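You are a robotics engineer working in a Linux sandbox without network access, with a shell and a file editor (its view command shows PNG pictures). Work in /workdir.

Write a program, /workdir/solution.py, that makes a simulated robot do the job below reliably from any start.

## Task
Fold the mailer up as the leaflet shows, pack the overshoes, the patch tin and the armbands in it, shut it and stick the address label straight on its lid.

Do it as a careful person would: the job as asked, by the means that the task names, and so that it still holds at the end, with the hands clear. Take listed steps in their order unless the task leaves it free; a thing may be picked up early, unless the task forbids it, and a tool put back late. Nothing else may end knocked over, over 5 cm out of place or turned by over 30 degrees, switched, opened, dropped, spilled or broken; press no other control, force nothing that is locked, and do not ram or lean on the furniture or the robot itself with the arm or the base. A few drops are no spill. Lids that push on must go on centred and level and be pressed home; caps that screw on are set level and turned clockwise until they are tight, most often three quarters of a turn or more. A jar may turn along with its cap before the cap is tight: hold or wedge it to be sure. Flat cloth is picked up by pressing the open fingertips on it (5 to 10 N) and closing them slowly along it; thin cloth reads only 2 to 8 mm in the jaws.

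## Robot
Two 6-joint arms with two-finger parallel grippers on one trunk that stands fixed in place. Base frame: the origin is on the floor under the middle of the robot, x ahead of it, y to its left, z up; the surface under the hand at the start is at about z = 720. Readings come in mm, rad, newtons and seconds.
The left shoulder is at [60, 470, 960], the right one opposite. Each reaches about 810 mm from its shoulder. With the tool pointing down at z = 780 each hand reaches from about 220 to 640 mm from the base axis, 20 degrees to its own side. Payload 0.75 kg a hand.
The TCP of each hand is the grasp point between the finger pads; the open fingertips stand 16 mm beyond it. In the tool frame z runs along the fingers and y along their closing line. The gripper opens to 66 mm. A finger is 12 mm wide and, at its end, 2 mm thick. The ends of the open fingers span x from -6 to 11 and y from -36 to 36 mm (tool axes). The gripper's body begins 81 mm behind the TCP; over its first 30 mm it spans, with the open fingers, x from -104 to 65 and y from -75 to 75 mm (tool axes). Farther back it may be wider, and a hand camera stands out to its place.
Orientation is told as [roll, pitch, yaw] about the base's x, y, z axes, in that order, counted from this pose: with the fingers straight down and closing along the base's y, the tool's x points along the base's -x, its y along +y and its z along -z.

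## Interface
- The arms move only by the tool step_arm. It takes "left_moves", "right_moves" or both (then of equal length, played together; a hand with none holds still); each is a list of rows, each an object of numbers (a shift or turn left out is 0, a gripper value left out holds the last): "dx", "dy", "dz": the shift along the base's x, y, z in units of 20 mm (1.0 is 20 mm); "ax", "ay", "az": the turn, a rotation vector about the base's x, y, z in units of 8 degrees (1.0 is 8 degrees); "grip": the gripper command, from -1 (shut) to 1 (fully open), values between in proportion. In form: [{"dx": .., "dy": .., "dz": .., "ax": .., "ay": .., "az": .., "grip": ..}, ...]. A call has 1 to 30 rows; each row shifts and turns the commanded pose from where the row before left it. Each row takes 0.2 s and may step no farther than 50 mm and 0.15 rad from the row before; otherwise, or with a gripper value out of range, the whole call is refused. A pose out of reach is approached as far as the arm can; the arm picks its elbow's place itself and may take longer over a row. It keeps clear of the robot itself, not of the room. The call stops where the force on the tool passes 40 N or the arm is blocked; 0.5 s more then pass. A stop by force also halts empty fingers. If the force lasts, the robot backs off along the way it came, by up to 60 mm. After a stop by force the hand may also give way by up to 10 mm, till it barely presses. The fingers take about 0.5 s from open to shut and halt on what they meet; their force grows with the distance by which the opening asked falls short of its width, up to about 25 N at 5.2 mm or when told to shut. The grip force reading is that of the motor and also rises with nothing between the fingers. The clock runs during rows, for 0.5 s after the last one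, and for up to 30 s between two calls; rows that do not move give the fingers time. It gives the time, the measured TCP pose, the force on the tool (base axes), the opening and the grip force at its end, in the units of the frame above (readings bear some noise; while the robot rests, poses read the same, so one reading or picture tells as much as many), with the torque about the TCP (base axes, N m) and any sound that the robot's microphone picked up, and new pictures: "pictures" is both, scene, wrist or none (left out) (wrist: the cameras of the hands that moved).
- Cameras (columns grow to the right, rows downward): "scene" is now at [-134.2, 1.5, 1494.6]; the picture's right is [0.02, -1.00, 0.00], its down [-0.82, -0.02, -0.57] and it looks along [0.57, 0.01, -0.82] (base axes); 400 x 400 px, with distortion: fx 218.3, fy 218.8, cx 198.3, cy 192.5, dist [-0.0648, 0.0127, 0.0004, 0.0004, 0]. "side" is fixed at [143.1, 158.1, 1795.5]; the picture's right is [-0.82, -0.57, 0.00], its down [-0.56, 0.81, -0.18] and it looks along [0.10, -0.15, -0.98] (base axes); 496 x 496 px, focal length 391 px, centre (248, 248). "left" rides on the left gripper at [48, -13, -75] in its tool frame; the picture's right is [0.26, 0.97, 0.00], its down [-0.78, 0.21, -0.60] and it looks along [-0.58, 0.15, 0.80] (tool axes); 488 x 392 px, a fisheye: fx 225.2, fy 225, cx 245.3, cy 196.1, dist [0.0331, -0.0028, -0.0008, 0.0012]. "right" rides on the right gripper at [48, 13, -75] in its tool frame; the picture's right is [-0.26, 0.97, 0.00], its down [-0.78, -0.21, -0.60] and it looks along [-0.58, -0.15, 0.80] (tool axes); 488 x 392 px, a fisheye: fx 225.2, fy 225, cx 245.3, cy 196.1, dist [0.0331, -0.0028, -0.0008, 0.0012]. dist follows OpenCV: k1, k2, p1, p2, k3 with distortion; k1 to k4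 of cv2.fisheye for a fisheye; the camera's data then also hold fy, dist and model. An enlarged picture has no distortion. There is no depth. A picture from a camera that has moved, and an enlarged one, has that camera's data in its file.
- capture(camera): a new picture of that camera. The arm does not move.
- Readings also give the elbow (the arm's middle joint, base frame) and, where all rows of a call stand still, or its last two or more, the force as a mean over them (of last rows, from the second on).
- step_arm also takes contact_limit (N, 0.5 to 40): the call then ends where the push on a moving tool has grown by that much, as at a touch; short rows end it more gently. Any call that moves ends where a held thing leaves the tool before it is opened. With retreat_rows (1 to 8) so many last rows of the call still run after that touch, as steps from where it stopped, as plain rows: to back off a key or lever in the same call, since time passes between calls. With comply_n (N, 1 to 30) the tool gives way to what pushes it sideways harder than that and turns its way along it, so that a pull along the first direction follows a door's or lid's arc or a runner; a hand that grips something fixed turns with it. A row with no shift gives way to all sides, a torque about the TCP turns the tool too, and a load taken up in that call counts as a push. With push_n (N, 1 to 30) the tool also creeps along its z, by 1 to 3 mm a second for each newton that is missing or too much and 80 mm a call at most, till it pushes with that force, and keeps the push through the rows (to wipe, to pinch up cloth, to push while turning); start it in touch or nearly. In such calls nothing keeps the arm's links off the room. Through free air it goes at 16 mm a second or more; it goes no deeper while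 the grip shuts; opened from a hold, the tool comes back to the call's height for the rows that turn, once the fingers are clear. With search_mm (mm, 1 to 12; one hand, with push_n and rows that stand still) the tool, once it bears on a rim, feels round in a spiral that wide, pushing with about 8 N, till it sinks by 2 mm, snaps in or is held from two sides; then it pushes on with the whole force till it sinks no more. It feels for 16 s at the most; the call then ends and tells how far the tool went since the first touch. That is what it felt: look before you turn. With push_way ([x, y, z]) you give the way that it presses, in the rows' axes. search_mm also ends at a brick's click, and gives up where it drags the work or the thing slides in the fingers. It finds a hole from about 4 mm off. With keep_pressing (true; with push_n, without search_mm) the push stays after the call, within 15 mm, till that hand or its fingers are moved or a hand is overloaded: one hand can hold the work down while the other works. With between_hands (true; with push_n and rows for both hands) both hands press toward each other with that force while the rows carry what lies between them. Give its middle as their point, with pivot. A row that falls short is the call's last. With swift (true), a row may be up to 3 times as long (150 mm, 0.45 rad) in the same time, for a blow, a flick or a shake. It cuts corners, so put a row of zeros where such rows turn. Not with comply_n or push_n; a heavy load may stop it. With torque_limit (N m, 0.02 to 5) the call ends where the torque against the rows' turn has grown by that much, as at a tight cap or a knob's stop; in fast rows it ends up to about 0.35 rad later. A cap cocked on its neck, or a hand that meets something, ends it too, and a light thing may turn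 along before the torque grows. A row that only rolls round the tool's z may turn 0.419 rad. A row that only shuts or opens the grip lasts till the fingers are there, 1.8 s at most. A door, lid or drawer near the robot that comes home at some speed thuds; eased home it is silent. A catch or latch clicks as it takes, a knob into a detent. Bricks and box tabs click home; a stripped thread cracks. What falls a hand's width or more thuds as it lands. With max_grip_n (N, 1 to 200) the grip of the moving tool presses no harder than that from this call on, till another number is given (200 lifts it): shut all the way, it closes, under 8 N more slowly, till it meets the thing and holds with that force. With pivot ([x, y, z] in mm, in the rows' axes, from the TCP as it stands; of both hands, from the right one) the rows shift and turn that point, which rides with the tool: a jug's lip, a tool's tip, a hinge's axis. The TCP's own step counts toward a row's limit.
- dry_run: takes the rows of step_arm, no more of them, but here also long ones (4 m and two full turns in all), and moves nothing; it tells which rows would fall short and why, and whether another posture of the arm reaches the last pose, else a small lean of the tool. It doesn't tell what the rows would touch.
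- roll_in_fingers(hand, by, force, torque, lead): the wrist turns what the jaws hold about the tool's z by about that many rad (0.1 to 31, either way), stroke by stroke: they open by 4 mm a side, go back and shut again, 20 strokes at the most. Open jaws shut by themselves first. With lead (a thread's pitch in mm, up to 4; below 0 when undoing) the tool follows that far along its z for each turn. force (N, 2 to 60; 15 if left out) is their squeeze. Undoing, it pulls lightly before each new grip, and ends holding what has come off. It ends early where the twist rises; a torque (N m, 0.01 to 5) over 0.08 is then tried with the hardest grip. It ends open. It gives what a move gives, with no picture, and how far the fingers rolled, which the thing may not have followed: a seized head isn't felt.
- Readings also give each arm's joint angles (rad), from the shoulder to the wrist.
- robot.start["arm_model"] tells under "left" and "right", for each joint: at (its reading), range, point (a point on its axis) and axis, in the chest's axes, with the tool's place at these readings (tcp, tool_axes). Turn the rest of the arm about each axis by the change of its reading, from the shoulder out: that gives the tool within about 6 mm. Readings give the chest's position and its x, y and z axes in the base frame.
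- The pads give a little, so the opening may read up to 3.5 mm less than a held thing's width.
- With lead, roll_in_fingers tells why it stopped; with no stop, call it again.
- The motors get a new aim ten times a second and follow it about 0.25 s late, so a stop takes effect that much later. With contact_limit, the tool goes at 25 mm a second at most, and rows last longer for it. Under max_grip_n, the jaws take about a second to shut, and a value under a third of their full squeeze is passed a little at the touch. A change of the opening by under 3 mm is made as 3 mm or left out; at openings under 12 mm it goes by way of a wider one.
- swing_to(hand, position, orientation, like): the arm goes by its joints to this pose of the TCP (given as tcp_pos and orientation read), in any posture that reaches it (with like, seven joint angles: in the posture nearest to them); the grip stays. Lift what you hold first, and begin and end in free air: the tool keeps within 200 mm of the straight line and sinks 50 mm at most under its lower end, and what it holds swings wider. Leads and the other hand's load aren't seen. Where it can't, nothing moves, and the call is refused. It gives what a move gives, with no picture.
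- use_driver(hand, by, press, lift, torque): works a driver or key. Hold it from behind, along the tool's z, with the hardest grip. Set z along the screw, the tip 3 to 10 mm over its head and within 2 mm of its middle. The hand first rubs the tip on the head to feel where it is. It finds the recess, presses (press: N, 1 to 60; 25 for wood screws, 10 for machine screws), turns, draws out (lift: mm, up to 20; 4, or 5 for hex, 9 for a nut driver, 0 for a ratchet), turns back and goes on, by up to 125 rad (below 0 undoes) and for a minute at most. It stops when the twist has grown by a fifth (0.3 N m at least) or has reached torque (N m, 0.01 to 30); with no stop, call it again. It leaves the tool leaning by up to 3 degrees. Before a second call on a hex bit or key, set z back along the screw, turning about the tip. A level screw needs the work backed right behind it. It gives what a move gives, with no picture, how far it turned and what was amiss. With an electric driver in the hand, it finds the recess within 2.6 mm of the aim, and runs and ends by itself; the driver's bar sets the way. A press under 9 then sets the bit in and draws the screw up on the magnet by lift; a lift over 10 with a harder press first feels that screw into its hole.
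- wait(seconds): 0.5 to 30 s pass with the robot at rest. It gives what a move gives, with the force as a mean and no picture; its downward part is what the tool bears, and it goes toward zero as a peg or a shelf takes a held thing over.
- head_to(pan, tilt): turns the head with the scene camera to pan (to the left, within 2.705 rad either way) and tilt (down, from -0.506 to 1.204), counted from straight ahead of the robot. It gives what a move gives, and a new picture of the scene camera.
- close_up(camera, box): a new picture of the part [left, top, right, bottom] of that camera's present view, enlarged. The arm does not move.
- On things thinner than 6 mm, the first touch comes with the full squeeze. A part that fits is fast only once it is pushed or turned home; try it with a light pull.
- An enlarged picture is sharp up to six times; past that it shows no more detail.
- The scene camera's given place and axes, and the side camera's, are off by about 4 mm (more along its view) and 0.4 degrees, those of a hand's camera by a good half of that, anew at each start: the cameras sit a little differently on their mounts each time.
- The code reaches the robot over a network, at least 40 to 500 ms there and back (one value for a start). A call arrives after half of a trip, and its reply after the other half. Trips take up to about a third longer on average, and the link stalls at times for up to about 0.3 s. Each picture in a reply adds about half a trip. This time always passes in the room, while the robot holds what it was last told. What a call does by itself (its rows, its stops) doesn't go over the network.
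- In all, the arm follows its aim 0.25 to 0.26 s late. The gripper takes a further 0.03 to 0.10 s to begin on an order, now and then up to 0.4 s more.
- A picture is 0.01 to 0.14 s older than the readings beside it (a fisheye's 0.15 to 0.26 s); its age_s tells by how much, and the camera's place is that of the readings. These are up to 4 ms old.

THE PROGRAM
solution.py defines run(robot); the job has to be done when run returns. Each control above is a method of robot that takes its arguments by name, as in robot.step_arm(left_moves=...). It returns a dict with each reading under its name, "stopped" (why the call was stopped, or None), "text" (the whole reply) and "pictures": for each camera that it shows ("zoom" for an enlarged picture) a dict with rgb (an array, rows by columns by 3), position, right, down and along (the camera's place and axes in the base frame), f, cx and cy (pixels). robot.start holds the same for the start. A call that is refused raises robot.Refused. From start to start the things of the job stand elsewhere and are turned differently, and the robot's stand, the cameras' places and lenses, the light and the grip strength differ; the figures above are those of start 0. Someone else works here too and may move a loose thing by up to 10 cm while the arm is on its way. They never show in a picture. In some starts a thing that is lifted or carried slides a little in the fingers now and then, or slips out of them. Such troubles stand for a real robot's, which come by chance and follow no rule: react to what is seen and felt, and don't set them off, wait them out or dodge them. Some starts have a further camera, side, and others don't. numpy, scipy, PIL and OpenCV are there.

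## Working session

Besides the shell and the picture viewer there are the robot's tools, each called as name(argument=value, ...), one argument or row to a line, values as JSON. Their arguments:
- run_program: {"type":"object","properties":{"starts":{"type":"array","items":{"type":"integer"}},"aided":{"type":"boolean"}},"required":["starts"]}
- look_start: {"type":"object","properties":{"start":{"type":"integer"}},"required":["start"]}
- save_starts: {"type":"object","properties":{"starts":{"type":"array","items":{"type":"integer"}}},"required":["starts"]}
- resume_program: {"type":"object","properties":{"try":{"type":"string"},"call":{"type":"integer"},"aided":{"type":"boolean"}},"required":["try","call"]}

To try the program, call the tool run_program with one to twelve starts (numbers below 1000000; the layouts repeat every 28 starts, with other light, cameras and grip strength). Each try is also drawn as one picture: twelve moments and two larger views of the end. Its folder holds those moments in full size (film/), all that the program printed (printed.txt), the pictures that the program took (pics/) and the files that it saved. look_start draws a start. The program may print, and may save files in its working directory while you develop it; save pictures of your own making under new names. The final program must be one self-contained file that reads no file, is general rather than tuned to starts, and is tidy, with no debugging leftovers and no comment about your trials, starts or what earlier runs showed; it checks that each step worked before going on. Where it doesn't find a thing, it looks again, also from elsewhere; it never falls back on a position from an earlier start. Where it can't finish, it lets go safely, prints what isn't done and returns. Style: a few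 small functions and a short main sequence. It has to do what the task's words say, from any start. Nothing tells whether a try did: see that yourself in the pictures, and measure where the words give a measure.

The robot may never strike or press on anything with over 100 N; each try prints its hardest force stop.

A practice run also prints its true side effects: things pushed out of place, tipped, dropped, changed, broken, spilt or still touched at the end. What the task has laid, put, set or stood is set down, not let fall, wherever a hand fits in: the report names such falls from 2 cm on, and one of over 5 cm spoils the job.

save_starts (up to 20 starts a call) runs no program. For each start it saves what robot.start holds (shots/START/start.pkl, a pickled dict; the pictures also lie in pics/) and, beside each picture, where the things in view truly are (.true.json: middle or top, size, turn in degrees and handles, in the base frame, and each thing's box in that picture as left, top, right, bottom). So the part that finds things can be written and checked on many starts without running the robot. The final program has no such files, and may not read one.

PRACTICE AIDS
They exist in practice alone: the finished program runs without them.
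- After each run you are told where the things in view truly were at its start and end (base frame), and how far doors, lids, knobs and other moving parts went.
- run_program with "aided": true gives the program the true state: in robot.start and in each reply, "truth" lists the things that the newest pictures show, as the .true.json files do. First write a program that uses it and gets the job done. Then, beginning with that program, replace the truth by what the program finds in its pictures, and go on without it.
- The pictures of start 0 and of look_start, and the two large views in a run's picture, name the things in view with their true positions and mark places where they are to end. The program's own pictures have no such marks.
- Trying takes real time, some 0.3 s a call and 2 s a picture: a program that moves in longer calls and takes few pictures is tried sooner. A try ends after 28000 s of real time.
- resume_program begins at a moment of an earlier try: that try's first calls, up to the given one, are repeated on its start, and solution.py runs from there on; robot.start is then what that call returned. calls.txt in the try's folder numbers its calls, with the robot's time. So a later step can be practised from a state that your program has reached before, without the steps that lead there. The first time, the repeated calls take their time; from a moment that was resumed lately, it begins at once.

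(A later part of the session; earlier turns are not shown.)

```bash
cd /workdir && cat src/k_main.py src/f_fold.py
```

```text
# ---------------------------------------------------------------- the job

# the steps in their order: what each does, its function with its arguments, and the creases that it moves
STEPS = [
    ("stand the back wall up", (stand_back_wall,), ("back", "left wing")),
    ("stand the front wall up", (stand_front_wall,), ("front", "left front ear")),
    *[(f"fold the {hand} back ear in", (fold_back_ear, hand), (f"{hand} back ear",)) for hand in ("right", "left")],
    *[(f"fold the {hand} side", (fold_side, hand), ("front", f"{hand} front ear", f"{hand} outer", f"{hand} top"))
      for hand in ("left", "right")],
    *[(f"pack the {name}", (pack, name), ()) for name in GOODS],
    *[(f"fold the {hand} wing in", (fold_lid_side, hand), ("flap", f"{hand} wing")) for hand in ("left", "right")],
    ("shut the lid", (shut_lid,), ()),
    ("take the label", (take_label,), ()),
    ("lay the label on the lid", (lay_label,), ()),
    ("press the label on", (rub_label,), ()),
    ("see that the lid stays shut", (keep_shut,), ()),
    ("see that the label is straight", (check_label,), ())]


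def withdraw(rig):
    """Let go of the card and take both hands to rest, the more open one first."""
    for hand in sorted(SIDE, key=lambda hand: -rig.arms[hand].gap // 12):
        arm = rig.arms[hand]
        tip, axes = arm.pose()
        if tip[2] < TABLE + 180 or axes[2, 2] > -0.8:
            try:
                rig.work(**{hand: arm.pose()})
                if 0.8 < arm.gap < 60 and hand not in rig.taken:
                    rig.grip(**{hand: 66 if tip[2] < TABLE + 30 else max(36, arm.opening)})
                rig.work(step=10, **{hand: [shifted(backed(arm.pose(), back), vec(0, 0, up)) for back, up in ((35, 5), (50, 70))]})
            except Trouble:
                pass
        rig.swing(**{hand: REST[hand]})


def attempt(rig, words, step, creases):
    """Do a step; if it goes wrong, let go, see how things stand and do what is left of it."""
    for again in range(4):
        try:
            if again:
                withdraw(rig)
                look(rig, *creases)
            return step[0](rig, *step[1:])
        except Trouble as why:
            print(f"Trying to {words}: {why}."); note('AGAIN', caller_of(why), why)
    raise Trouble("it did not work in four tries")


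def give_up(rig):
    """Put back what a hand still carries, and leave the work alone."""
    try:
        withdraw(rig)
        for hand, pose in list(rig.taken.items()):
            rig.swing(**{hand: shifted(pose, vec(0, 0, 90))})
            rig.work(**{hand: shifted(pose, vec(0, 0, 2))})
            rig.grip(**{hand: 66 if hand == "left" else 20})
            del rig.taken[hand]
            withdraw(rig)
    except Trouble as why:
        print(f"Could not withdraw: {why}.")


def main(robot):
    rig, left = Rig(robot), list(STEPS)
    try:
        survey(rig); checkpoint(rig, 'survey')
        while left:
            attempt(rig, *left[0])
            left.pop(0); checkpoint(rig, f's{len(STEPS) - len(left)}')
        withdraw(rig)
        print("The mailer is folded, packed, shut and labelled.")
    except Exception as why:
        note(traceback.format_exc())
        give_up(rig)
        print(f"Stopped: {why}. Not done: " + "; ".join(words for words, _, _ in left) + ".")
# ---------------------------------------------------------------- the front and back wall and their ears

def lay_straight(rig):
    """Turn the flat blank to face the robot, with room for a finger beside its left wing."""
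    fingers = [(-185, 165), (-185, 195)]
    goal = best_place(rig, vec(302, 0, -90), (0, 16), np.vstack([footprint(rig), fingers]))
    for _ in range(4):
        if rig.blank[0] > 286 and np.all(np.abs(rig.blank - goal) < [18, 15, 5]):
            return
        drag(rig, goal)
        look(rig)
    raise Trouble("the flat mailer cannot be slid into place")


def on_wing(rig, back, fold, depth=25):
    """Pose of the left fingertips round the lid's left wing."""
    p, R = on_panel("right wing", {"back": back, "right wing": fold}, 82.3 + depth, 178)
    return spot(rig, "left", p, R @ rot_z(np.radians(np.interp(back, *WING_SWIVEL))) @ tool(90, 90, 180))


WING_SWIVEL = ((0, 10, 55), (0, 0, 31))


def raise_back_wall(rig):
    """Pry the lid's left wing up, take it in the jaws and raise the back wall by it."""
    def under(u, z):
        return spot(rig, "left", (u, 178, z), (90, 50, 180), 1)

    rig.grip(left=60)
    rig.swing(left=spot(rig, "left", (145, 180, 70), (90, 12, 0), -1))
    hold(rig, "right", 30, 180, (70, 33, 70), 14)
    look(rig)
    pry(rig, "left wing", 180, 44)
    rig.move(left=spot(rig, "left", (155, 170, 130), (90, 25, 0), -1))
    rig.swing(left=under(165, 90))
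    rig.move(left=[under(152, 15), under(148, 4)])
    rig.work(left=under(104, 3))
    lift(rig, "right")
    rig.angles["left wing"] = 35
    hold(rig, "right", 20, -2, (0, 8, -90))
    look(rig)
    rig.work(step=5, jaws={"left": 14}, left=on_wing(rig, 0, 44))
    pinch(rig, "left", "wing")
    rig.move(step=10, free=False, left=[on_wing(rig, b, 44 - 0.8 * b) for b in range(10, 81, 10)])
    rig.call("wait", seconds=6)
    rep(rig,'up','left')
    rig.move(step=10, free=False, left=[on_wing(rig, 68, -10), on_wing(rig, 55, 0)])
    rig.angles.update({"back": 55, "left wing": 0})
    leave(rig, "right", 20, 80)
    look(rig)


def retake_wing(rig):
    """Take the left wing from the side when the back wall is already half up."""
    def at(depth):
        return on_wing(rig, rig.angle("back"), rig.angle("left wing"), depth)

    rig.grip(left=36)
    approach(rig, lambda: {"left": shifted(at(110), vec(0, 0, 30))})
    rig.move(step=12, left=[at(80), at(25)])
    pinch(rig, "left", "wing")
    rig.work(left=on_wing(rig, 55, 0))
    rig.angles["back"] = 55


def crease_back_wall(rig):
    """Draw the mailer away from the robot's deck by its wing, and bend the back wall so far over that it will stand upright."""
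    place = best_place(rig, vec(385, 0, -90), (0, 0), footprint(rig))
    rig.move(step=8, free=False, left=taken_along(rig, on_wing(rig, 55, 0), route(rig, place)))
    rig.blank = place
    rep(rig,'carried','left')
    for a, force in ((70, 1), (85, 3), (100, 4), (115, 3), (130, 3), (140, 4)):
        rig.move(step=6, free=False, left=[pressing(on_wing(rig, b, min(0, (110 - b) / 3)), force) for b in (a - 7, a)])
        rep(rig,a,'left')
    last, force = on_wing(rig, 151, -14), 6
    for _ in range(5):
        rig.move(step=4, free=False, left=pressing(last, force))
        rig.call("wait", seconds=1.5)
        force = np.clip(force + 0.7 * rig.miss("left")[2], 0, 14)
        rep(rig,(rig.miss("left"),force),'left')
    rig.move(step=10, free=False, left=[on_wing(rig, a, min(0, (110 - a) / 3)) for a in (135, 120, 105, 90)])
    rep(rig,'back','left')
    rig.grip(left=25)
    rig.angles["back"] = 88
    rig.move(left=on_wing(rig, 90, 0, 85))
    leave(rig, "left", 0, 30)
    look(rig, "back", "left wing")


def stand_back_wall(rig):
    if rig.angle("back") < 40:
        lay_straight(rig)
        raise_back_wall(rig)
    else:
        retake_wing(rig)
    crease_back_wall(rig)
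    need(rig, "back", 68)


def hold_base(rig):
    """Press the base down with the right hand, out of the way of the left and of the front wall."""
    hold(rig, "right", 32, -20, (80, 32, 175), 14)
    look(rig)


def lift_front_wall(rig):
    """Pry the left front ear up, take it in the jaws and lift the front wall by it."""
    def at(u, v, z, lean):
        return spot(rig, "left", (u, v, z), (90, lean, 0), -1)

    def ear(front, depth=13):
        p, R = on_panel("right front ear", {"front": front, "right front ear": 54}, 90 + depth, -99)
        return spot(rig, "left", p, R @ rot_z(np.radians(-0.6 * front)) @ tool(90, 90, 0))

    rig.grip(left=60)
    rig.swing(left=at(147, -80, 80, 12))
    hold(rig, "right", 20, -80, (90, 25, 0), 14)
    look(rig)
    pry(rig, "left front ear", -80, 48)
    rig.move(left=at(152, -88, 14, 40))
    rig.move(left=at(146, -90, 5, 40))
    rig.work(left=at(106, -99, 4, 38))
    lift(rig, "right")
    hold_base(rig)
    rig.work(step=5, jaws={"left": 14}, left=ear(0))
    pinch(rig, "left", "ear")
    rep(rig,'pinched','left')
    rig.move(step=6, free=False, left=[pressing(ear(a), -4) for a in (12, 24, 36, 48, 58, 68)])
    rig.call("wait", seconds=4)
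    rep(rig,'lifted','left')
    rig.move(free=False, left=[ear(a) for a in (56, 44, 32)])
    rig.grip(left=25)
    rig.angles.update({"front": 22, "left front ear": 25})
    rig.move(left=ear(35, 80))
    look(rig, "front", "left front ear")


def raise_front_wall(rig):
    """Get a finger under the lifted front wall and push it upright."""
    def edge(d, z, opening=None):
        return spot(rig, "left", (44, -54 - d, z), (70, 16, -90), -1, opening)

    rig.grip(left=60)
    rig.swing(left=edge(70, 90))
    rig.move(left=[edge(70, 35), edge(70, 7)])
    rig.work(step=5, left=[edge(57, 8), edge(44, 24), edge(30, 37)])
    rig.work(step=5, jaws={"left": 40}, left=[edge(14, 45, 53), edge(0, 48, 46), edge(-14, 47, 40)])
    rig.call("wait", seconds=3)
    rep(rig,'up','left',-1)
    rig.move(left=[edge(20, 50), edge(50, 50), edge(50, 90)])
    rig.angles["front"] = 52
    leave(rig, "right", 20, 80)
    look(rig, "front")


def stand_front_wall(rig):
    if rig.angle("front") < 14:
        lift_front_wall(rig)
        need(rig, "front", 14)
    else:
        hold_base(rig)
    raise_front_wall(rig)
    need(rig, "front", 30)


# the fingertips' way round an ear: the wall's and the ear's angle, their place on the ear, and their aim
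EAR_WAYS = {
    "back": ((84, -35, 46, 40, (104, 30, 130)), (85, 0, 44, 38, (80, 30, 82)), (86, 35, 43, 34, (75, 29, 88)), (85, 70, 42, 30, (70, 37, 79)),
             (80, 105, 41, 28, (69, 48, 62)), (72, 135, 40, 28, (67, 56, 63)), (67, 158, 40, 28, (67, 59, 60))),
    "front": tuple((88, angle, 41, height, (100, 9, 180)) for angle, height in (
        (-30, 38), (0, 34), (35, 30), (70, 28), (105, 28), (135, 28), (152, 28)))}


def on_ear(rig, hand, wall, tilt, angle, radius, height, aim):
    """Pose of the fingertips on the outer face of an ear."""
    name, v = f"right {wall} ear", (54 + height) * (1 if wall == "back" else -1)
    return spot(rig, hand, on_panel(name, {wall: tilt, name: angle}, 90 + radius, v, -6)[0], aim)


def fold_ear(rig, hand, wall):
    """Swing an ear round its crease and keep it there for a while."""
    way = [on_ear(rig, hand, wall, *w) for w in EAR_WAYS[wall]]
    over = [on_ear(rig, hand, wall, tilt, angle, 58, 66, aim) for tilt, angle, _, _, aim in EAR_WAYS[wall][2::-1]]
    rig.grip(**{hand: 0})
    rig.swing(**{hand: shifted(over[0], vec(0, 0, 50))})
    rig.move(step=15, **{hand: over + way[:1]})
    rig.work(step=8, **{hand: way[1:]})
    rig.call("wait", seconds=5)
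    rep(rig,wall+' ear',hand)
    rig.move(step=12, **{hand: way[-2:1:-1] + [shifted(over[0], vec(0, 0, 50))]})
    rig.angles[f"{hand} {wall} ear"] = 90
    look(rig, f"{hand} {wall} ear")
    need(rig, f"{hand} {wall} ear", 60)


def fold_back_ear(rig, hand):
    """Fold a back ear in while the other hand presses the base down and keeps the lid from tipping forward."""
    other = OTHER[hand]
    points, aim = ((60, -52, 140), (32, -40, 55), (25, -27, 20), (25, -15, 12), (25, -15, 5)), (90, 25, -90)
    rig.grip(**{other: 0})
    approach(rig, lambda: {other: spot(rig, other, points[0], aim)})
    way = [spot(rig, other, point, aim) for point in points]
    rig.move(step=12, **{other: way[1:4]})
    rig.move(step=6, free=False, **{other: pressing(way[4], 12)})
    look(rig)
    fold_ear(rig, hand, "back")
    leave(rig, hand, 20, 30)
    rig.move(step=10, **{other: way[3]})
    rig.move(**{other: way[2::-1]})
    leave(rig, other)


def take_front_wall(rig, hand):
    """Straddle the front wall and shut the jaws, so that they stand it upright and hold the mailer by it."""
    def inner_tip(v, z, opening):
        return spot(rig, hand, (36, v, z), (90, 14, -90), 1, opening)

    rig.grip(**{hand: 66})
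    approach(rig, lambda: {hand: inner_tip(-40, 110, 66)})
    rig.move(**{hand: [inner_tip(-40, 60, 66), inner_tip(-42, 12, 66)]})
    rig.work(step=5, **{hand: pressing(inner_tip(-44, 4, 66), 4)})
    rig.work(step=3, jaws={hand: 12}, **{hand: pressing(inner_tip(-49, 4, 12), 4)})
    pinch(rig, hand, "front wall")
    rig.work(step=5, **{hand: pressing(inner_tip(-52.5, 4, 3), 10)})
    rig.angles["front"] = 90
    rep(rig,'taken',hand)


def carry(rig, hand, place, newtons):
    """Slide the mailer to a place with the hand that holds it, unless it is there already, and press it down."""
    def error():
        return np.max(np.abs(place - rig.blank) / [12, 10, 3])

    for _ in range(3):
        if error() > 1:
            way = taken_along(rig, rig.arms[hand].goal, [rig.blank, *route(rig, place)])
            rig.work(**{hand: [pressing(pose, 1) for pose in way] + [pressing(way[-1], newtons)]})
            rig.blank = place
        look(rig)
        if error() <= 1:
            return
    if error() > 2:
        raise Trouble("the mailer cannot be slid into place")


def free_front_wall(rig, hand):
    """Ease a hand's push, open it and draw it out upward."""
    rig.work(**{hand: rig.arms[hand].pose()})
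    rig.grip(**{hand: 66})
    lift(rig, hand, 100)
    leave(rig, hand)
```

```bash
cd /workdir && cat src/a_kin.py src/b_ctl.py src/d_box.py
```

```text
import cv2
import numpy as np
from scipy.ndimage import binary_fill_holes, map_coordinates
from scipy.optimize import least_squares
from scipy.spatial.transform import Rotation

# ---------------------------------------------------------------- kinematics

SIDE = {"right": 1, "left": -1}
DOWN = np.diag([-1.0, 1.0, -1.0])                       # tool axes with the fingers straight down
FLANGE = np.array([[0, 0, 1], [0, 1, 0], [-1, 0, 0.0]])  # tool axes in the last link's axes
TIP = np.array([3.8, 0.0, 16.0])                        # middle of the fingers' ends, from the TCP
HAND = 199.7                                            # wrist to TCP
LIMITS = np.array([[-3.0, -1.75, 0.7, -2.93, 0.2, -2.93], [3.0, 1.18, 3.05, 2.93, 2.14, 2.93]])
FRICTION = np.radians([0.18, 1.08, 0.56, 0.25, 0.25, 0.2])  # how far each joint trails its command
STIFFNESS = 1000.0 * np.array([130, 280, 440, 120, 150, 30])   # of the joints, N mm per rad
TABLE = 720.0


class Trouble(Exception):
    """A step could not be done."""


class CutShort(Trouble):
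    """A move ended early and without a knock, so that it may be taken up again."""


def vec(*a):
    return np.array(a, float)


def unit(v):
    return v / (np.linalg.norm(v, axis=-1, keepdims=True) + 1e-12)


def rot_x(a):
    c, s = np.cos(a), np.sin(a)
    return np.array([[1, 0, 0], [0, c, -s], [0, s, c]])


def rot_y(a):
    c, s = np.cos(a), np.sin(a)
    return np.array([[c, 0, s], [0, 1, 0], [-s, 0, c]])


def rot_z(a):
    c, s = np.cos(a), np.sin(a)
    return np.array([[c, -s, 0], [s, c, 0], [0, 0, 1]])


def turn(w):
    return cv2.Rodrigues(np.asarray(w, float))[0]


def turn_of(R):
    return Rotation.from_matrix(R).as_rotvec()


def tool(toward=0.0, lean=0.0, yaw=None):
    """Tool axes: fingers down, turned by yaw, then leant so that they point toward an azimuth (degrees)."""
    a = np.radians(toward)
    return turn(np.radians(lean) * vec(np.sin(a), -np.cos(a), 0)) @ rot_z(a if yaw is None else np.radians(yaw)) @ DOWN


def chain(hand, q):
    """TCP, tool axes, and the points and axes of the joints."""
    s = SIDE[hand]
    shoulder = vec(60, -470 * s, 960)
    waist = rot_z(s * q[0])
    elbow = shoulder + waist @ rot_y(q[1]) @ vec(60, 0, 300)
    fore = waist @ rot_y(q[1] + q[2] - np.pi / 2)
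    wrist = elbow + 300 * fore[:, 0]
    rolled = fore @ rot_x(s * q[3])
    last = rolled @ rot_y(q[4]) @ rot_x(s * q[5])
    points = np.array([shoulder, shoulder, elbow, wrist, wrist, wrist])
    axes = np.array([s * waist[:, 2], waist[:, 1], waist[:, 1], s * fore[:, 0], rolled[:, 1], s * last[:, 0]])
    return wrist + HAND * last[:, 0], last @ FLANGE, points, axes


def joints_for(hand, tcp, R, near=None):
    """Joint angles for a TCP pose, with the wrist as in 'near' or else bent forward; None if the arm is too short."""
    s = SIDE[hand]
    last = R @ FLANGE.T
    w = tcp - HAND * last[:, 0] - vec(60, -470 * s, 960)
    a, r, upper, bend = np.arctan2(w[1], w[0]), np.hypot(w[0], w[1]), np.hypot(60, 300), np.arctan2(60, 300)
    d = np.hypot(r, w[2])
    if d > upper + 299:
        return None
    q2 = np.pi / 2 - np.arctan2(w[2], r) - np.arccos((upper**2 + d * d - 300**2) / (2 * upper * d)) - bend
    q3 = np.pi - np.arccos((upper**2 + 300**2 - d * d) / (2 * upper * 300)) + bend
    M = (rot_z(a) @ rot_y(q2 + q3 - np.pi / 2)).T @ last
    both = [vec(s * a, q2, q3, s * np.arctan2(g * M[1, 0], -g * M[2, 0]), g * np.arccos(np.clip(M[0, 0], -1, 1)),
                s * np.arctan2(g * M[0, 1], g * M[0, 2])) for g in (1, -1)]
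    return both[0] if near is None else min(both, key=lambda q: np.abs(q - near)[3:].sum())


# ---------------------------------------------------------------- moving the arms

class Arm:
    """One arm: where its fingertips truly are, and what to command so that they get to a goal."""

    def __init__(self, hand, reply):
        self.hand = hand
        self.set_errors(np.zeros(18))
        self.opening = 66.0
        self.q = np.delete(reply[hand + "_joint angles"], 2)
        self.command = (reply[hand + "_tcp_pos"] + vec(0, 0, 4), DOWN)
        self.drift = np.zeros(6)        # what the joints' commands are off by, learned in free motion
        self.bent = np.zeros(6)         # what they are ahead by in order to exert a force
        self.read(reply)
        self.aim = self.q
        self.goal = self.pose()
        self.sure = True                # whether the commanded pose is known exactly

    def read(self, reply):
        tcp = np.array(reply[self.hand + "_tcp_pos"])
        R = Rotation.from_euler("xyz", reply[self.hand + "_orientation"]).as_matrix() @ DOWN
        told = np.delete(reply[self.hand + "_joint angles"], 2)
        fine = joints_for(self.hand, tcp, R, told)
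        self.q = told if fine is None or np.abs(fine - told).max() > 0.02 else fine
        self.gap = reply[self.hand + "_opening"]
        self.force = np.array(reply[self.hand + "_force"])

    def set_errors(self, errors):
        """Joint offsets, shift and turn of the arm's foot, shift and turn of its camera (mm, degrees)."""
        self.offsets, self.mount = np.radians(errors[:6]), errors[12:]
        self.foot_turn = turn(np.radians(errors[9:12]))
        foot = vec(60, -470 * SIDE[self.hand], 960)
        self.foot_shift = errors[6:9] + foot - self.foot_turn @ foot

    def pose(self, q=None):
        """True place of the fingertips and true tool axes."""
        tcp, R = chain(self.hand, (self.q if q is None else q) + self.offsets)[:2]
        return self.foot_turn @ (tcp + R @ TIP) + self.foot_shift, self.foot_turn @ R

    def solve(self, p, R, near=None):
        """Joint readings that put the fingertips here, leant a little where the joints ask for it; None if out of reach."""
        back = self.foot_turn.T
        q = joints_for(self.hand, back @ (p - R @ TIP - self.foot_shift), back @ R)
        if q is not None:
            q = q - self.offsets
            if np.all((q > LIMITS[0]) & (q < LIMITS[1])) and (near is None or np.abs(q - near).max() < 1.5):
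                return q
        if near is None:
            out = unit((p - vec(60, -470 * SIDE[self.hand], 0)) * [1, 1, 0])
            near = q if q is not None else self.solve(p - 40 * out, R)

        def misfit(q):
            at, axes = self.pose(q)
            return np.r_[at - p, 10 * turn_of(axes @ R.T), 0.3 * (q - near)]

        if near is not None:
            fit = least_squares(misfit, np.clip(near, LIMITS[0] + 1e-3, LIMITS[1] - 1e-3), bounds=LIMITS, x_scale=0.1, max_nfev=25)
            if np.linalg.norm(fit.fun[:3]) < 1 and np.linalg.norm(fit.fun[3:6]) < 5:
                return fit.x

    def joints(self, pose, near=None):
        q = self.solve(*pose[:2], near)
        if q is None:
            raise Trouble(f"the {self.hand} hand cannot reach {pose[0].round()}")
        return q

    def forget_command(self):
        """After a stop the arm is told to stay about where it is."""
        self.command, self.goal, self.aim = chain(self.hand, self.q)[:2], self.pose(), self.q
        self.drift, self.bent, self.sure = np.zeros(6), np.zeros(6), False

    def slack(self):
        """By how much each joint's command leads the joint."""
        told = joints_for(self.hand, *self.command, self.q)
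        return np.zeros(6) if told is None else told - self.q - self.drift - self.bent

    def commands(self, path):
        """Command poses for a path of joint angles and fingertip forces: each joint is led by its friction and its load."""
        lead, before, out = np.clip(self.slack(), -FRICTION, FRICTION), self.q + self.bent, []
        for q, force in path:
            tcp, _, points, axes = chain(self.hand, q)
            give = np.cross(axes, tcp - points) / STIFFNESS[:, None]
            self.bent = give @ force
            bias = 5 * (give[:, :2] @ force[:2]) * [1, 0, 1, 1, 1, 1] + [0, force[2] < -1, 0, 0, 0, 0]
            lead = np.clip(lead + 12 * (q + self.bent - before) + bias, -FRICTION, FRICTION)
            before = q + self.bent
            out.append(chain(self.hand, before + lead + self.drift)[:2])
        self.lead, self.aim = lead, path[-1][0]
        return out

    def learn(self):
        """After a free motion: put what is left of the error down to the commands."""
        slack = self.slack()
        sliding = np.abs(self.lead) > 0.99 * FRICTION
        extra = np.where(sliding, slack - self.lead, slack - np.clip(slack, -FRICTION, FRICTION))
        self.drift += 0.8 * np.clip(extra, -0.03, 0.03)


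def load(pose):
    """The force that a pose is to be held with; a pose is a place, tool axes and perhaps a force."""
    return pose[2] if len(pose) > 2 else np.zeros(3)


def between(a, b, t):
    return a[0] + t * (b[0] - a[0]), turn(t * turn_of(b[1] @ a[1].T)) @ a[1], load(a) + t * (load(b) - load(a))


def apart(a, b):
    return np.linalg.norm(np.r_[b[0] - a[0], 1.3 * (load(b) - load(a))]), np.linalg.norm(turn_of(b[1] @ a[1].T))


class Rig:
    """The robot, moved by true fingertip poses."""

    def __init__(self, robot):
        self.robot = robot
        self.arms = {hand: Arm(hand, robot.start) for hand in SIDE}
        self.clicks = 0
        self.blank = None       # the mailer's place: x, y and yaw
        self.tray = None        # the place where it is to be packed and shut
        self.angles = {}        # how far its creases are folded
        self.taken = {}         # for a hand that carries something, the pose in which it took it

    def angle(self, crease):
        return self.angles.get(crease, 0.0)

    def call(self, name, **args):
        """Use a control of the robot and take in its readings."""
        try:
            reply = getattr(self.robot, name)(**args)
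        except self.robot.Refused as why:
            raise Trouble(f"{name} was refused: {why}")
        self.clicks += sum(line.count("click") for line in reply["text"].splitlines() if line.startswith("heard"))
        if "left_tcp_pos" in reply:
            for arm in self.arms.values():
                arm.read(reply)
        return reply

    def send(self, rows, **args):
        """Play rows for some hands, and raise trouble if they do not run to their end."""
        reply = self.call("step_arm", **{hand + "_moves": own for hand, own in rows.items()}, **args)
        why = reply["stopped"]
        if why or "out of reach" in reply["text"]:
            for hand in SIDE if why else rows:
                self.arms[hand].forget_command()
            raise (CutShort if not why or "left the tool" in why else Trouble)(f"the arm was stopped: {why or 'out of reach'}")

    def play(self, paths, jaws={}):
        """Send joint paths of equal length, one row for each point; jaws gives openings to reach on the way."""
        poses = {hand: self.arms[hand].commands(path) for hand, path in paths.items()}
        rows = {hand: [] for hand in paths}
        at = {hand: self.arms[hand].command for hand in paths}
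        count = len(next(iter(poses.values())))
        for k in range(count):
            for hand, mm in jaws.items():
                self.arms[hand].opening += (mm - self.arms[hand].opening) / (count - k)
            gaps = [apart(at[hand], poses[hand][k]) for hand in paths]
            parts = int(max(max(d / 48, a / 0.145) for d, a in gaps)) + 1
            for hand in paths:
                shift, spin = poses[hand][k][0] - at[hand][0], turn_of(poses[hand][k][1] @ at[hand][1].T)
                values = np.r_[shift / 20 / parts, np.degrees(spin) / 8 / parts, self.arms[hand].opening / 33 - 1]
                rows[hand] += [dict(zip(("dx", "dy", "dz", "ax", "ay", "az", "grip"), values.tolist()))] * parts
                at[hand] = poses[hand][k]
        for k in range(0, len(next(iter(rows.values()))), 30):
            self.send({hand: own[k:k + 30] for hand, own in rows.items()})
        for hand in paths:
            self.arms[hand].command = at[hand]

    def move(self, step=20.0, free=True, jaws={}, **ways):
        """Move hands along straight lines through fingertip poses; each hand gets equally many."""
        ways = {hand: [self.arms[hand].goal] + (w if isinstance(w, list) else [w]) for hand, w in ways.items()}
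        paths = {hand: [] for hand in ways}
        for k in range(1, len(next(iter(ways.values())))):
            gaps = [apart(w[k - 1], w[k]) for w in ways.values()]
            n = int(max(max(d / step, a / min(0.13, step / 100)) for d, a in gaps)) + 1
            t = 0.0
            while t < 0.9999:
                now = {hand: paths[hand][-1][0] if paths[hand] else self.arms[hand].aim for hand in ways}
                for part in (1 / n, 0.5 / n, 0.25 / n):
                    later = min(1.0, t + part)
                    then = {hand: self.arms[hand].joints(between(w[k - 1], w[k], later), now[hand]) for hand, w in ways.items()}
                    if max(np.abs(then[hand] - now[hand]).max() for hand in ways) < 0.2:
                        break
                t = later
                for hand, w in ways.items():
                    paths[hand].append((then[hand], between(w[k - 1], w[k], t)[2]))
        self.play(paths, jaws)
        for hand, w in ways.items():
            self.arms[hand].goal = w[-1]
            if free is True or (free and hand in free):
                self.arms[hand].learn()

    def work(self, step=8.0, jaws={}, **ways):
        """Move hands that are in touch with card; if that is cut short, go on from there and let the other hand hold on."""
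        ways = {hand: w if isinstance(w, list) else [w] for hand, w in ways.items()}
        goals, lead = {hand: arm.goal for hand, arm in self.arms.items()}, next(iter(ways))
        for _ in range(4):
            try:
                return self.move(step, False, jaws, **ways)
            except CutShort:
                gaps = [apart(self.arms[lead].pose(), pose[:2])[0] for pose in ways[lead]]
                done = min(np.argmin(gaps) + 1, len(gaps) - 1)
                ways = {hand: ways.get(hand, [goals[hand]] * len(gaps))[done:] for hand in SIDE}
        raise Trouble("the arm does not get along")

    def pin_command(self, hand):
        """A stop leaves the commanded pose known only roughly; give it anew."""
        arm = self.arms[hand]
        if not arm.sure:
            tcp, R = chain(hand, arm.q)[:2]
            self.call("swing_to", hand=hand, position=(tcp + [0, 0, 4]).tolist(),
                      orientation=Rotation.from_matrix(R @ DOWN).as_euler("xyz").tolist(), like=np.insert(arm.q, 2, 0).tolist())
            arm.command, arm.drift, arm.sure = (tcp + [0, 0, 4], R), np.zeros(6), True

    def swing(self, **goals):
        """Move hands through free air by their joints, with the wrist in its usual posture."""
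        for hand in goals:
            self.pin_command(hand)
        ends = {hand: self.arms[hand].joints(goal) for hand, goal in goals.items()}
        n = int(max(np.max(np.abs(q - self.arms[hand].q) / [0.07, 0.07, 0.08, 0.13, 0.13, 0.13])
                    for hand, q in ends.items())) + 1
        self.play({hand: [(q, np.zeros(3)) for q in np.linspace(self.arms[hand].q, end, n + 1)[1:]] for hand, end in ends.items()})
        for hand, goal in goals.items():
            self.arms[hand].goal = goal
            self.arms[hand].learn()

    def miss(self, hand):
        return self.arms[hand].pose()[0] - self.arms[hand].goal[0]

    def settle(self, *hands, within=1.0, tries=4):
        """Correct free hands until they are at their goals."""
        for _ in range(tries):
            off = [hand for hand in hands if np.linalg.norm(self.miss(hand)) > within]
            if not off:
                return
            self.move(**{hand: self.arms[hand].goal for hand in off})

    def grip(self, **openings):
        """Set the jaws' opening in mm with the arms at rest; jaws that pinch something let it go gently."""
        rows = {}
        for hand, mm in openings.items():
            arm = self.arms[hand]
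            gently = [min(mm, arm.gap + more) for more in (1, 1, 4, 4, 8, 13)] if 0.8 < arm.gap < mm and arm.opening == 0 else []
            rows[hand], arm.opening = [{"grip": opening / 33 - 1} for opening in gently + [mm, mm]], mm
        goals = {hand: arm.goal for hand, arm in self.arms.items()}
        try:
            self.send(rows)
        except CutShort:
            self.work(**goals)
# ---------------------------------------------------------------- the mailer's panels

MID = 1.5       # height of the card's middle above the table


def both_halves(half):
    return half + [(-u, v) for u, v in half[::-1]]


def make_panels():
    """Each panel: its parent, a point on its crease, the crease's axis, and its outline as it lies flat."""
    panels = {
        "base": (None, (0, 0), (1, 0), both_halves([(93.3, -54), (93.3, 54)])),
        "front": ("base", (0, -54), (-1, 0), both_halves([(5.2, -107.1), (9.1, -111.1), (11.2, -116.7), (90, -116.7), (90, -54)])),
        "back": ("base", (0, 54), (1, 0), both_halves([(90, 54), (90, 117)])),
        "lid": ("back", (0, 117), (1, 0), both_halves([(82.3, 117), (82.3, 221.5)])),
        "flap": ("lid", (0, 221.5), (1, 0), both_halves([(77.2, 221.5), (77.1, 256.7), (75.6, 263.9), (71.7, 270.1), (64, 276), (55.8, 277.8)]))}
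    ear = [(90, 57), (135.5, 57), (139.3, 61.1), (139.3, 98.7), (114.8, 113), (90, 114.7)]
    sides = {
        "front ear": ("front", 90, [(u, -v) for u, v in ear]),
        "back ear": ("back", 90, ear),
        "wing": ("lid", 82.3, [(82.3, 119), (90.5, 120.6), (99.4, 124.3), (108, 130), (118.2, 139.8), (127.6, 151.5), (135.6, 164),
                               (135.5, 195.5), (82.3, 214.7)]),
        "outer": ("base", 93.3, [(93.3, -55.4), (156.6, -55.4), (156.6, 55.4), (93.3, 55.4)]),
        "top": ("outer", 156.6, [(156.6, -51.2), (163.2, -51), (163.2, 51), (156.6, 51.2)]),
        "inner": ("top", 163.2, [(163.2, -51), (223.5, -48), (223.5, 48), (163.2, 51)])}
    for hand, s in SIDE.items():
        for name, (parent, u, outline) in sides.items():
            panels[f"{hand} {name}"] = (parent if parent in panels else f"{hand} {parent}", (s * u, 0), (0, -s),
                                        [(s * a, b) for a, b in outline])
    return panels


PANELS = make_panels()


def panel_poses(place, angles):
    """For each panel, the frame that takes its flat coordinates (w = 0 on the card's middle) into the room."""
    poses = {"base": (place[0] + place[1] @ vec(0, 0, MID), place[1])}
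    for name, (parent, point, axis, _) in PANELS.items():
        if parent:
            p, R = poses[parent]
            fold = turn(np.radians(angles.get(name, 0.0)) * vec(*axis, 0))
            poses[name] = p + R @ (vec(*point, 0) - fold @ vec(*point, 0)), R @ fold
    return poses


MIRROR = np.diag([1.0, -1.0, 1.0])
OTHER = {"left": "right", "right": "left"}


def spot(rig, hand, point, aim, finger=0, opening=None):
    """Fingertip pose at a point of the mailer, told as for the right hand and mirrored for the left.

    aim is as for tool(), with the lid's direction as azimuth 0; finger (1 or -1) puts that finger's inner edge there."""
    s, (at, B) = SIDE[hand], place_of(*rig.blank)
    R = aim if np.ndim(aim) == 2 else tool(*aim)
    R = rot_z(np.radians(rig.blank[2] + 90)) @ (R if s == 1 else MIRROR @ R @ MIRROR)
    opening = rig.arms[hand].opening if opening is None else opening
    return at + B @ (vec(*point) * [s, 1, 1]) - R[:, 1] * s * finger * opening / 2, R


def arc(radius, angle, behind=0.0):
    """Distance from a crease and height of a point on a panel that has been raised by an angle."""
    a = np.radians(angle)
    return radius * np.cos(a) + behind * np.sin(a), MID + radius * np.sin(a) - behind * np.cos(a)


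def on_panel(name, angles, u, v, w=0.0):
    """Point of a right-hand panel in the mailer's frame, and the panel's turn in the axes of an aim."""
    p, R = panel_poses(place_of(0, 0, 0, 0), angles)[name]
    return p + R @ vec(u, v, w), rot_z(-np.pi / 2) @ R @ rot_z(np.pi / 2)


def shifted(pose, by):
    return pose[0] + by, pose[1]


def pushing(pose, force):
    return pose[0], pose[1], force


def pressing(pose, newtons):
    return pushing(pose, vec(0, 0, -newtons))


def touching(rig, hand, u, v, aim):
    """Pose of shut fingertips that rest on the flat card."""
    p, R = spot(rig, hand, (u, v, 3), aim)
    return p + [0, 0, 5 * abs(R[2, 0]) + 2.5 * abs(R[2, 1])], R


def press(rig, newtons, **poses):
    """Come down on these poses from above and press."""
    rig.move(**{hand: [shifted(pose, vec(0, 0, z)) for z in (22, 5)] for hand, pose in poses.items()})
    rig.move(step=6, free=False, **{hand: [pressing(pose, 2), pressing(pose, newtons)] for hand, pose in poses.items()})


def backed(pose, mm):
    return shifted(pose, -mm * pose[1][:, 2])


def leave(rig, hand, back=0.0, up=0.0):
    """Draw a hand back along its fingers and upward, and take it aside."""
    rig.move(step=15, **{hand: shifted(backed(rig.arms[hand].pose(), back), vec(0, 0, up))})
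    rig.swing(**{hand: spot(rig, hand, (265, -40, 200), (0, 0, 60))})


def hold(rig, hand, u, v, aim, newtons=12.0):
    """Press the card to the table with shut fingertips."""
    rig.grip(**{hand: 0})
    approach(rig, lambda: {hand: shifted(backed(touching(rig, hand, u, v, aim), 50), vec(0, 0, 70))})
    press(rig, newtons, **{hand: touching(rig, hand, u, v, aim)})


def room(rig, place, outline, things=None):
    """How far an outline at a place stays from things, each told as x, y, yaw, length and width."""
    at, B = place_of(*place)
    points = outline @ B[:2, :2].T + at[:2]
    gaps = []
    for x, y, yaw, length, width in things or rig.obstacles.values():
        off = np.abs((points - [x, y]) @ rot_z(np.radians(yaw))[:2, :2]) - [length / 2, width / 2]
        gaps.append((np.linalg.norm(np.maximum(off, 0), axis=1) + np.minimum(off.max(1), 0)).min())
    return min(gaps)


def best_place(rig, wish, reach, outline, turns=6, far=70, also=()):
    """The place near a wished one that leaves an outline most room."""
    def worth(place):
        off, gap = np.abs(place - wish), room(rig, place, outline, [*rig.obstacles.values(), *also])
        return np.interp(gap, (-200, 10, 25), (-200, 10, 15)) - off @ [0.15, 0.04, 0.4] - 0.35 * max(0, abs(place[1]) - far)
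    return max((wish + [x, y, yaw] for x in range(reach[0], reach[1] + 1, 8) for y in range(-160, 200, 4)
                for yaw in range(-turns, turns + 1, 3)), key=worth)


def firm_point(rig, hand):
    """A point of the flat blank on a hand's own side, well away from its cuts."""
    def depth(point):
        return min(14, max(cv2.pointPolygonTest(np.float32(panel[3]), tuple(point), True) for panel in PANELS.values()))
    B = place_of(*rig.blank)[1]
    return max(((B.T @ vec(x, -y * SIDE[hand], 0))[:2] for y in (105, 115, 90, 125, 80) for x in (75, 85, 95, 65)), key=depth)


def footprint(rig):
    """Points round the mailer's panels where these are near the table."""
    poses = panel_poses(place_of(0, 0, 0, 0), rig.angles)
    points = np.vstack([put(rim(np.array(PANELS[name][3], float), 10.0), pose)[0] for name, pose in poses.items()])
    return points[points[:, 2] < 25, :2]


def route(rig, goal):
    """Places along which the mailer can be slid to a goal with most room."""
    def through(by):
        return np.vstack([np.linspace(rig.blank, by, 5)[1:], np.linspace(by, goal, 5)[1:]])

    def worth(by):
        return np.mean([min(room(rig, place, outline), 15) for place in through(by)]) - 0.01 * np.abs(by - middle).sum()

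    middle, outline = (rig.blank + goal) / 2, footprint(rig)
    return through(max((vec(middle[0] + x, middle[1] + y, yaw) for x in range(-30, 31, 15) for y in range(-45, 46, 15)
                        for yaw in (rig.blank[2], middle[2], goal[2])), key=worth))


def taken_along(rig, pose, places):
    """The poses of a hand that goes with the mailer to these places."""
    at, B = place_of(*rig.blank)
    return [(p + R @ B.T @ (pose[0] - at), R @ B.T @ pose[1]) for p, R in (place_of(*place) for place in places)]


def drag(rig, goal):
    """Slide the flat mailer to a place with the shut fingertips of both hands."""
    def tips():
        at, B = place_of(*rig.blank)
        return {hand: (at + B @ vec(*firm_point(rig, hand), 3), tool(0, 0, -90 * s)) for hand, s in SIDE.items()}

    rig.grip(left=0, right=0)
    approach(rig, lambda: {hand: shifted(pose, vec(0, 0, 100)) for hand, pose in tips().items()})
    start, places = tips(), route(rig, goal)
    note('route', goal, [round(room(rig, place, footprint(rig))) for place in places])
    ways = {hand: [(p, start[hand][1]) for p, _ in taken_along(rig, start[hand], places)] for hand in SIDE}
    press(rig, 5, **start)
    first = {hand: rig.arms[hand].pose()[0] - start[hand][0] for hand in SIDE}
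    rig.move(step=8, free=False, **{hand: [pressing(pose, 5) for pose in way] for hand, way in ways.items()})
    for _ in range(2):
        lag = {hand: (way[-1][0] + first[hand] - rig.arms[hand].pose()[0]) * [1, 1, 0] for hand, way in ways.items()}
        if max(np.linalg.norm(d) for d in lag.values()) > 3:
            rig.move(step=5, free=False, **{hand: pressing(shifted(rig.arms[hand].goal, lag[hand]), 5) for hand in SIDE})
    rig.move(step=10, **{hand: [shifted(rig.arms[hand].pose(), vec(0, 0, z)) for z in (3, 100)] for hand in SIDE})
    rig.blank = np.array(goal, float)


def lift(rig, hand, height=40.0):
    """Raise a hand straight up from where it is."""
    rig.move(step=10, **{hand: shifted(rig.arms[hand].pose(), vec(0, 0, height))})


def pry(rig, name, v, upto):
    """Raise a flat wing or ear of the left half by pushing on its edge, while the right hand holds the card and pushes back."""
    crease, edge = PANELS[name][3][0][0], min(u for u, _ in PANELS[name][3])
    arm, held = rig.arms["left"], rig.arms["right"].goal

    def at(d, z):
        return spot(rig, "left", (d - crease, v, z), (90, 12, 0), -1)

    def squeeze(step, *way):
        rig.move(step, False, left=[pushing(pose, share * push) for pose, share in way],
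                 right=[pushing(held, load(held) - 0.6 * share * push) for _, share in way])

    for _ in range(5):
        if rig.angle(name) > 12:
            break
        radius = crease - edge
        push = 11 * unit((held[0] - at(radius, 0)[0]) * [1, 1, 0])
        rig.move(left=[at(radius + 7, 30), at(radius + 7, 6)])
        unloaded, start = arm.gap, at(radius - 1, 0)
        rig.move(step=3, free=False, left=[pressing(at(radius + 7, 0), 1.2), pressing(start, 1.2), pushing(start, 0.3 * push - [0, 0, 1.2])])
        for share in (1, 1.15, 1.3, 1.45):
            squeeze(3, (start, share))
            if arm.gap - unloaded > 1.8:
                break
        note('push', where(rig, 'left', -1), round(arm.gap - unloaded, 1), share)
        squeeze(2, *[(at(*arc(radius - 1, angle, 1.5)), share) for angle in (5, 10, 15)])
        note('15', where(rig, 'left', -1), round(arm.gap - unloaded, 1))
        squeeze(4, *[(at(*arc(radius - 1, angle, 2)), part * share) for angle, part in zip(np.linspace(22, upto, 4), (0.8, 0.65, 0.5, 0.4))])
        rep(rig,'pried','left',-1)
        squeeze(8, *[(at(*arc(radius + 10, angle)), 0) for angle in (upto - 8, 25)], (at(radius + 25, 50), 0))
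        look(rig, name)
    need(rig, name, 12)


def pinch(rig, hand, what, thickness=2.0):
    """Shut a hand, and make sure that it has card between its fingers."""
    rig.grip(**{hand: 0})
    if not 0.45 * thickness < rig.arms[hand].gap < thickness + 4:
        raise Trouble(f"the {hand} hand has missed the {what}")
```

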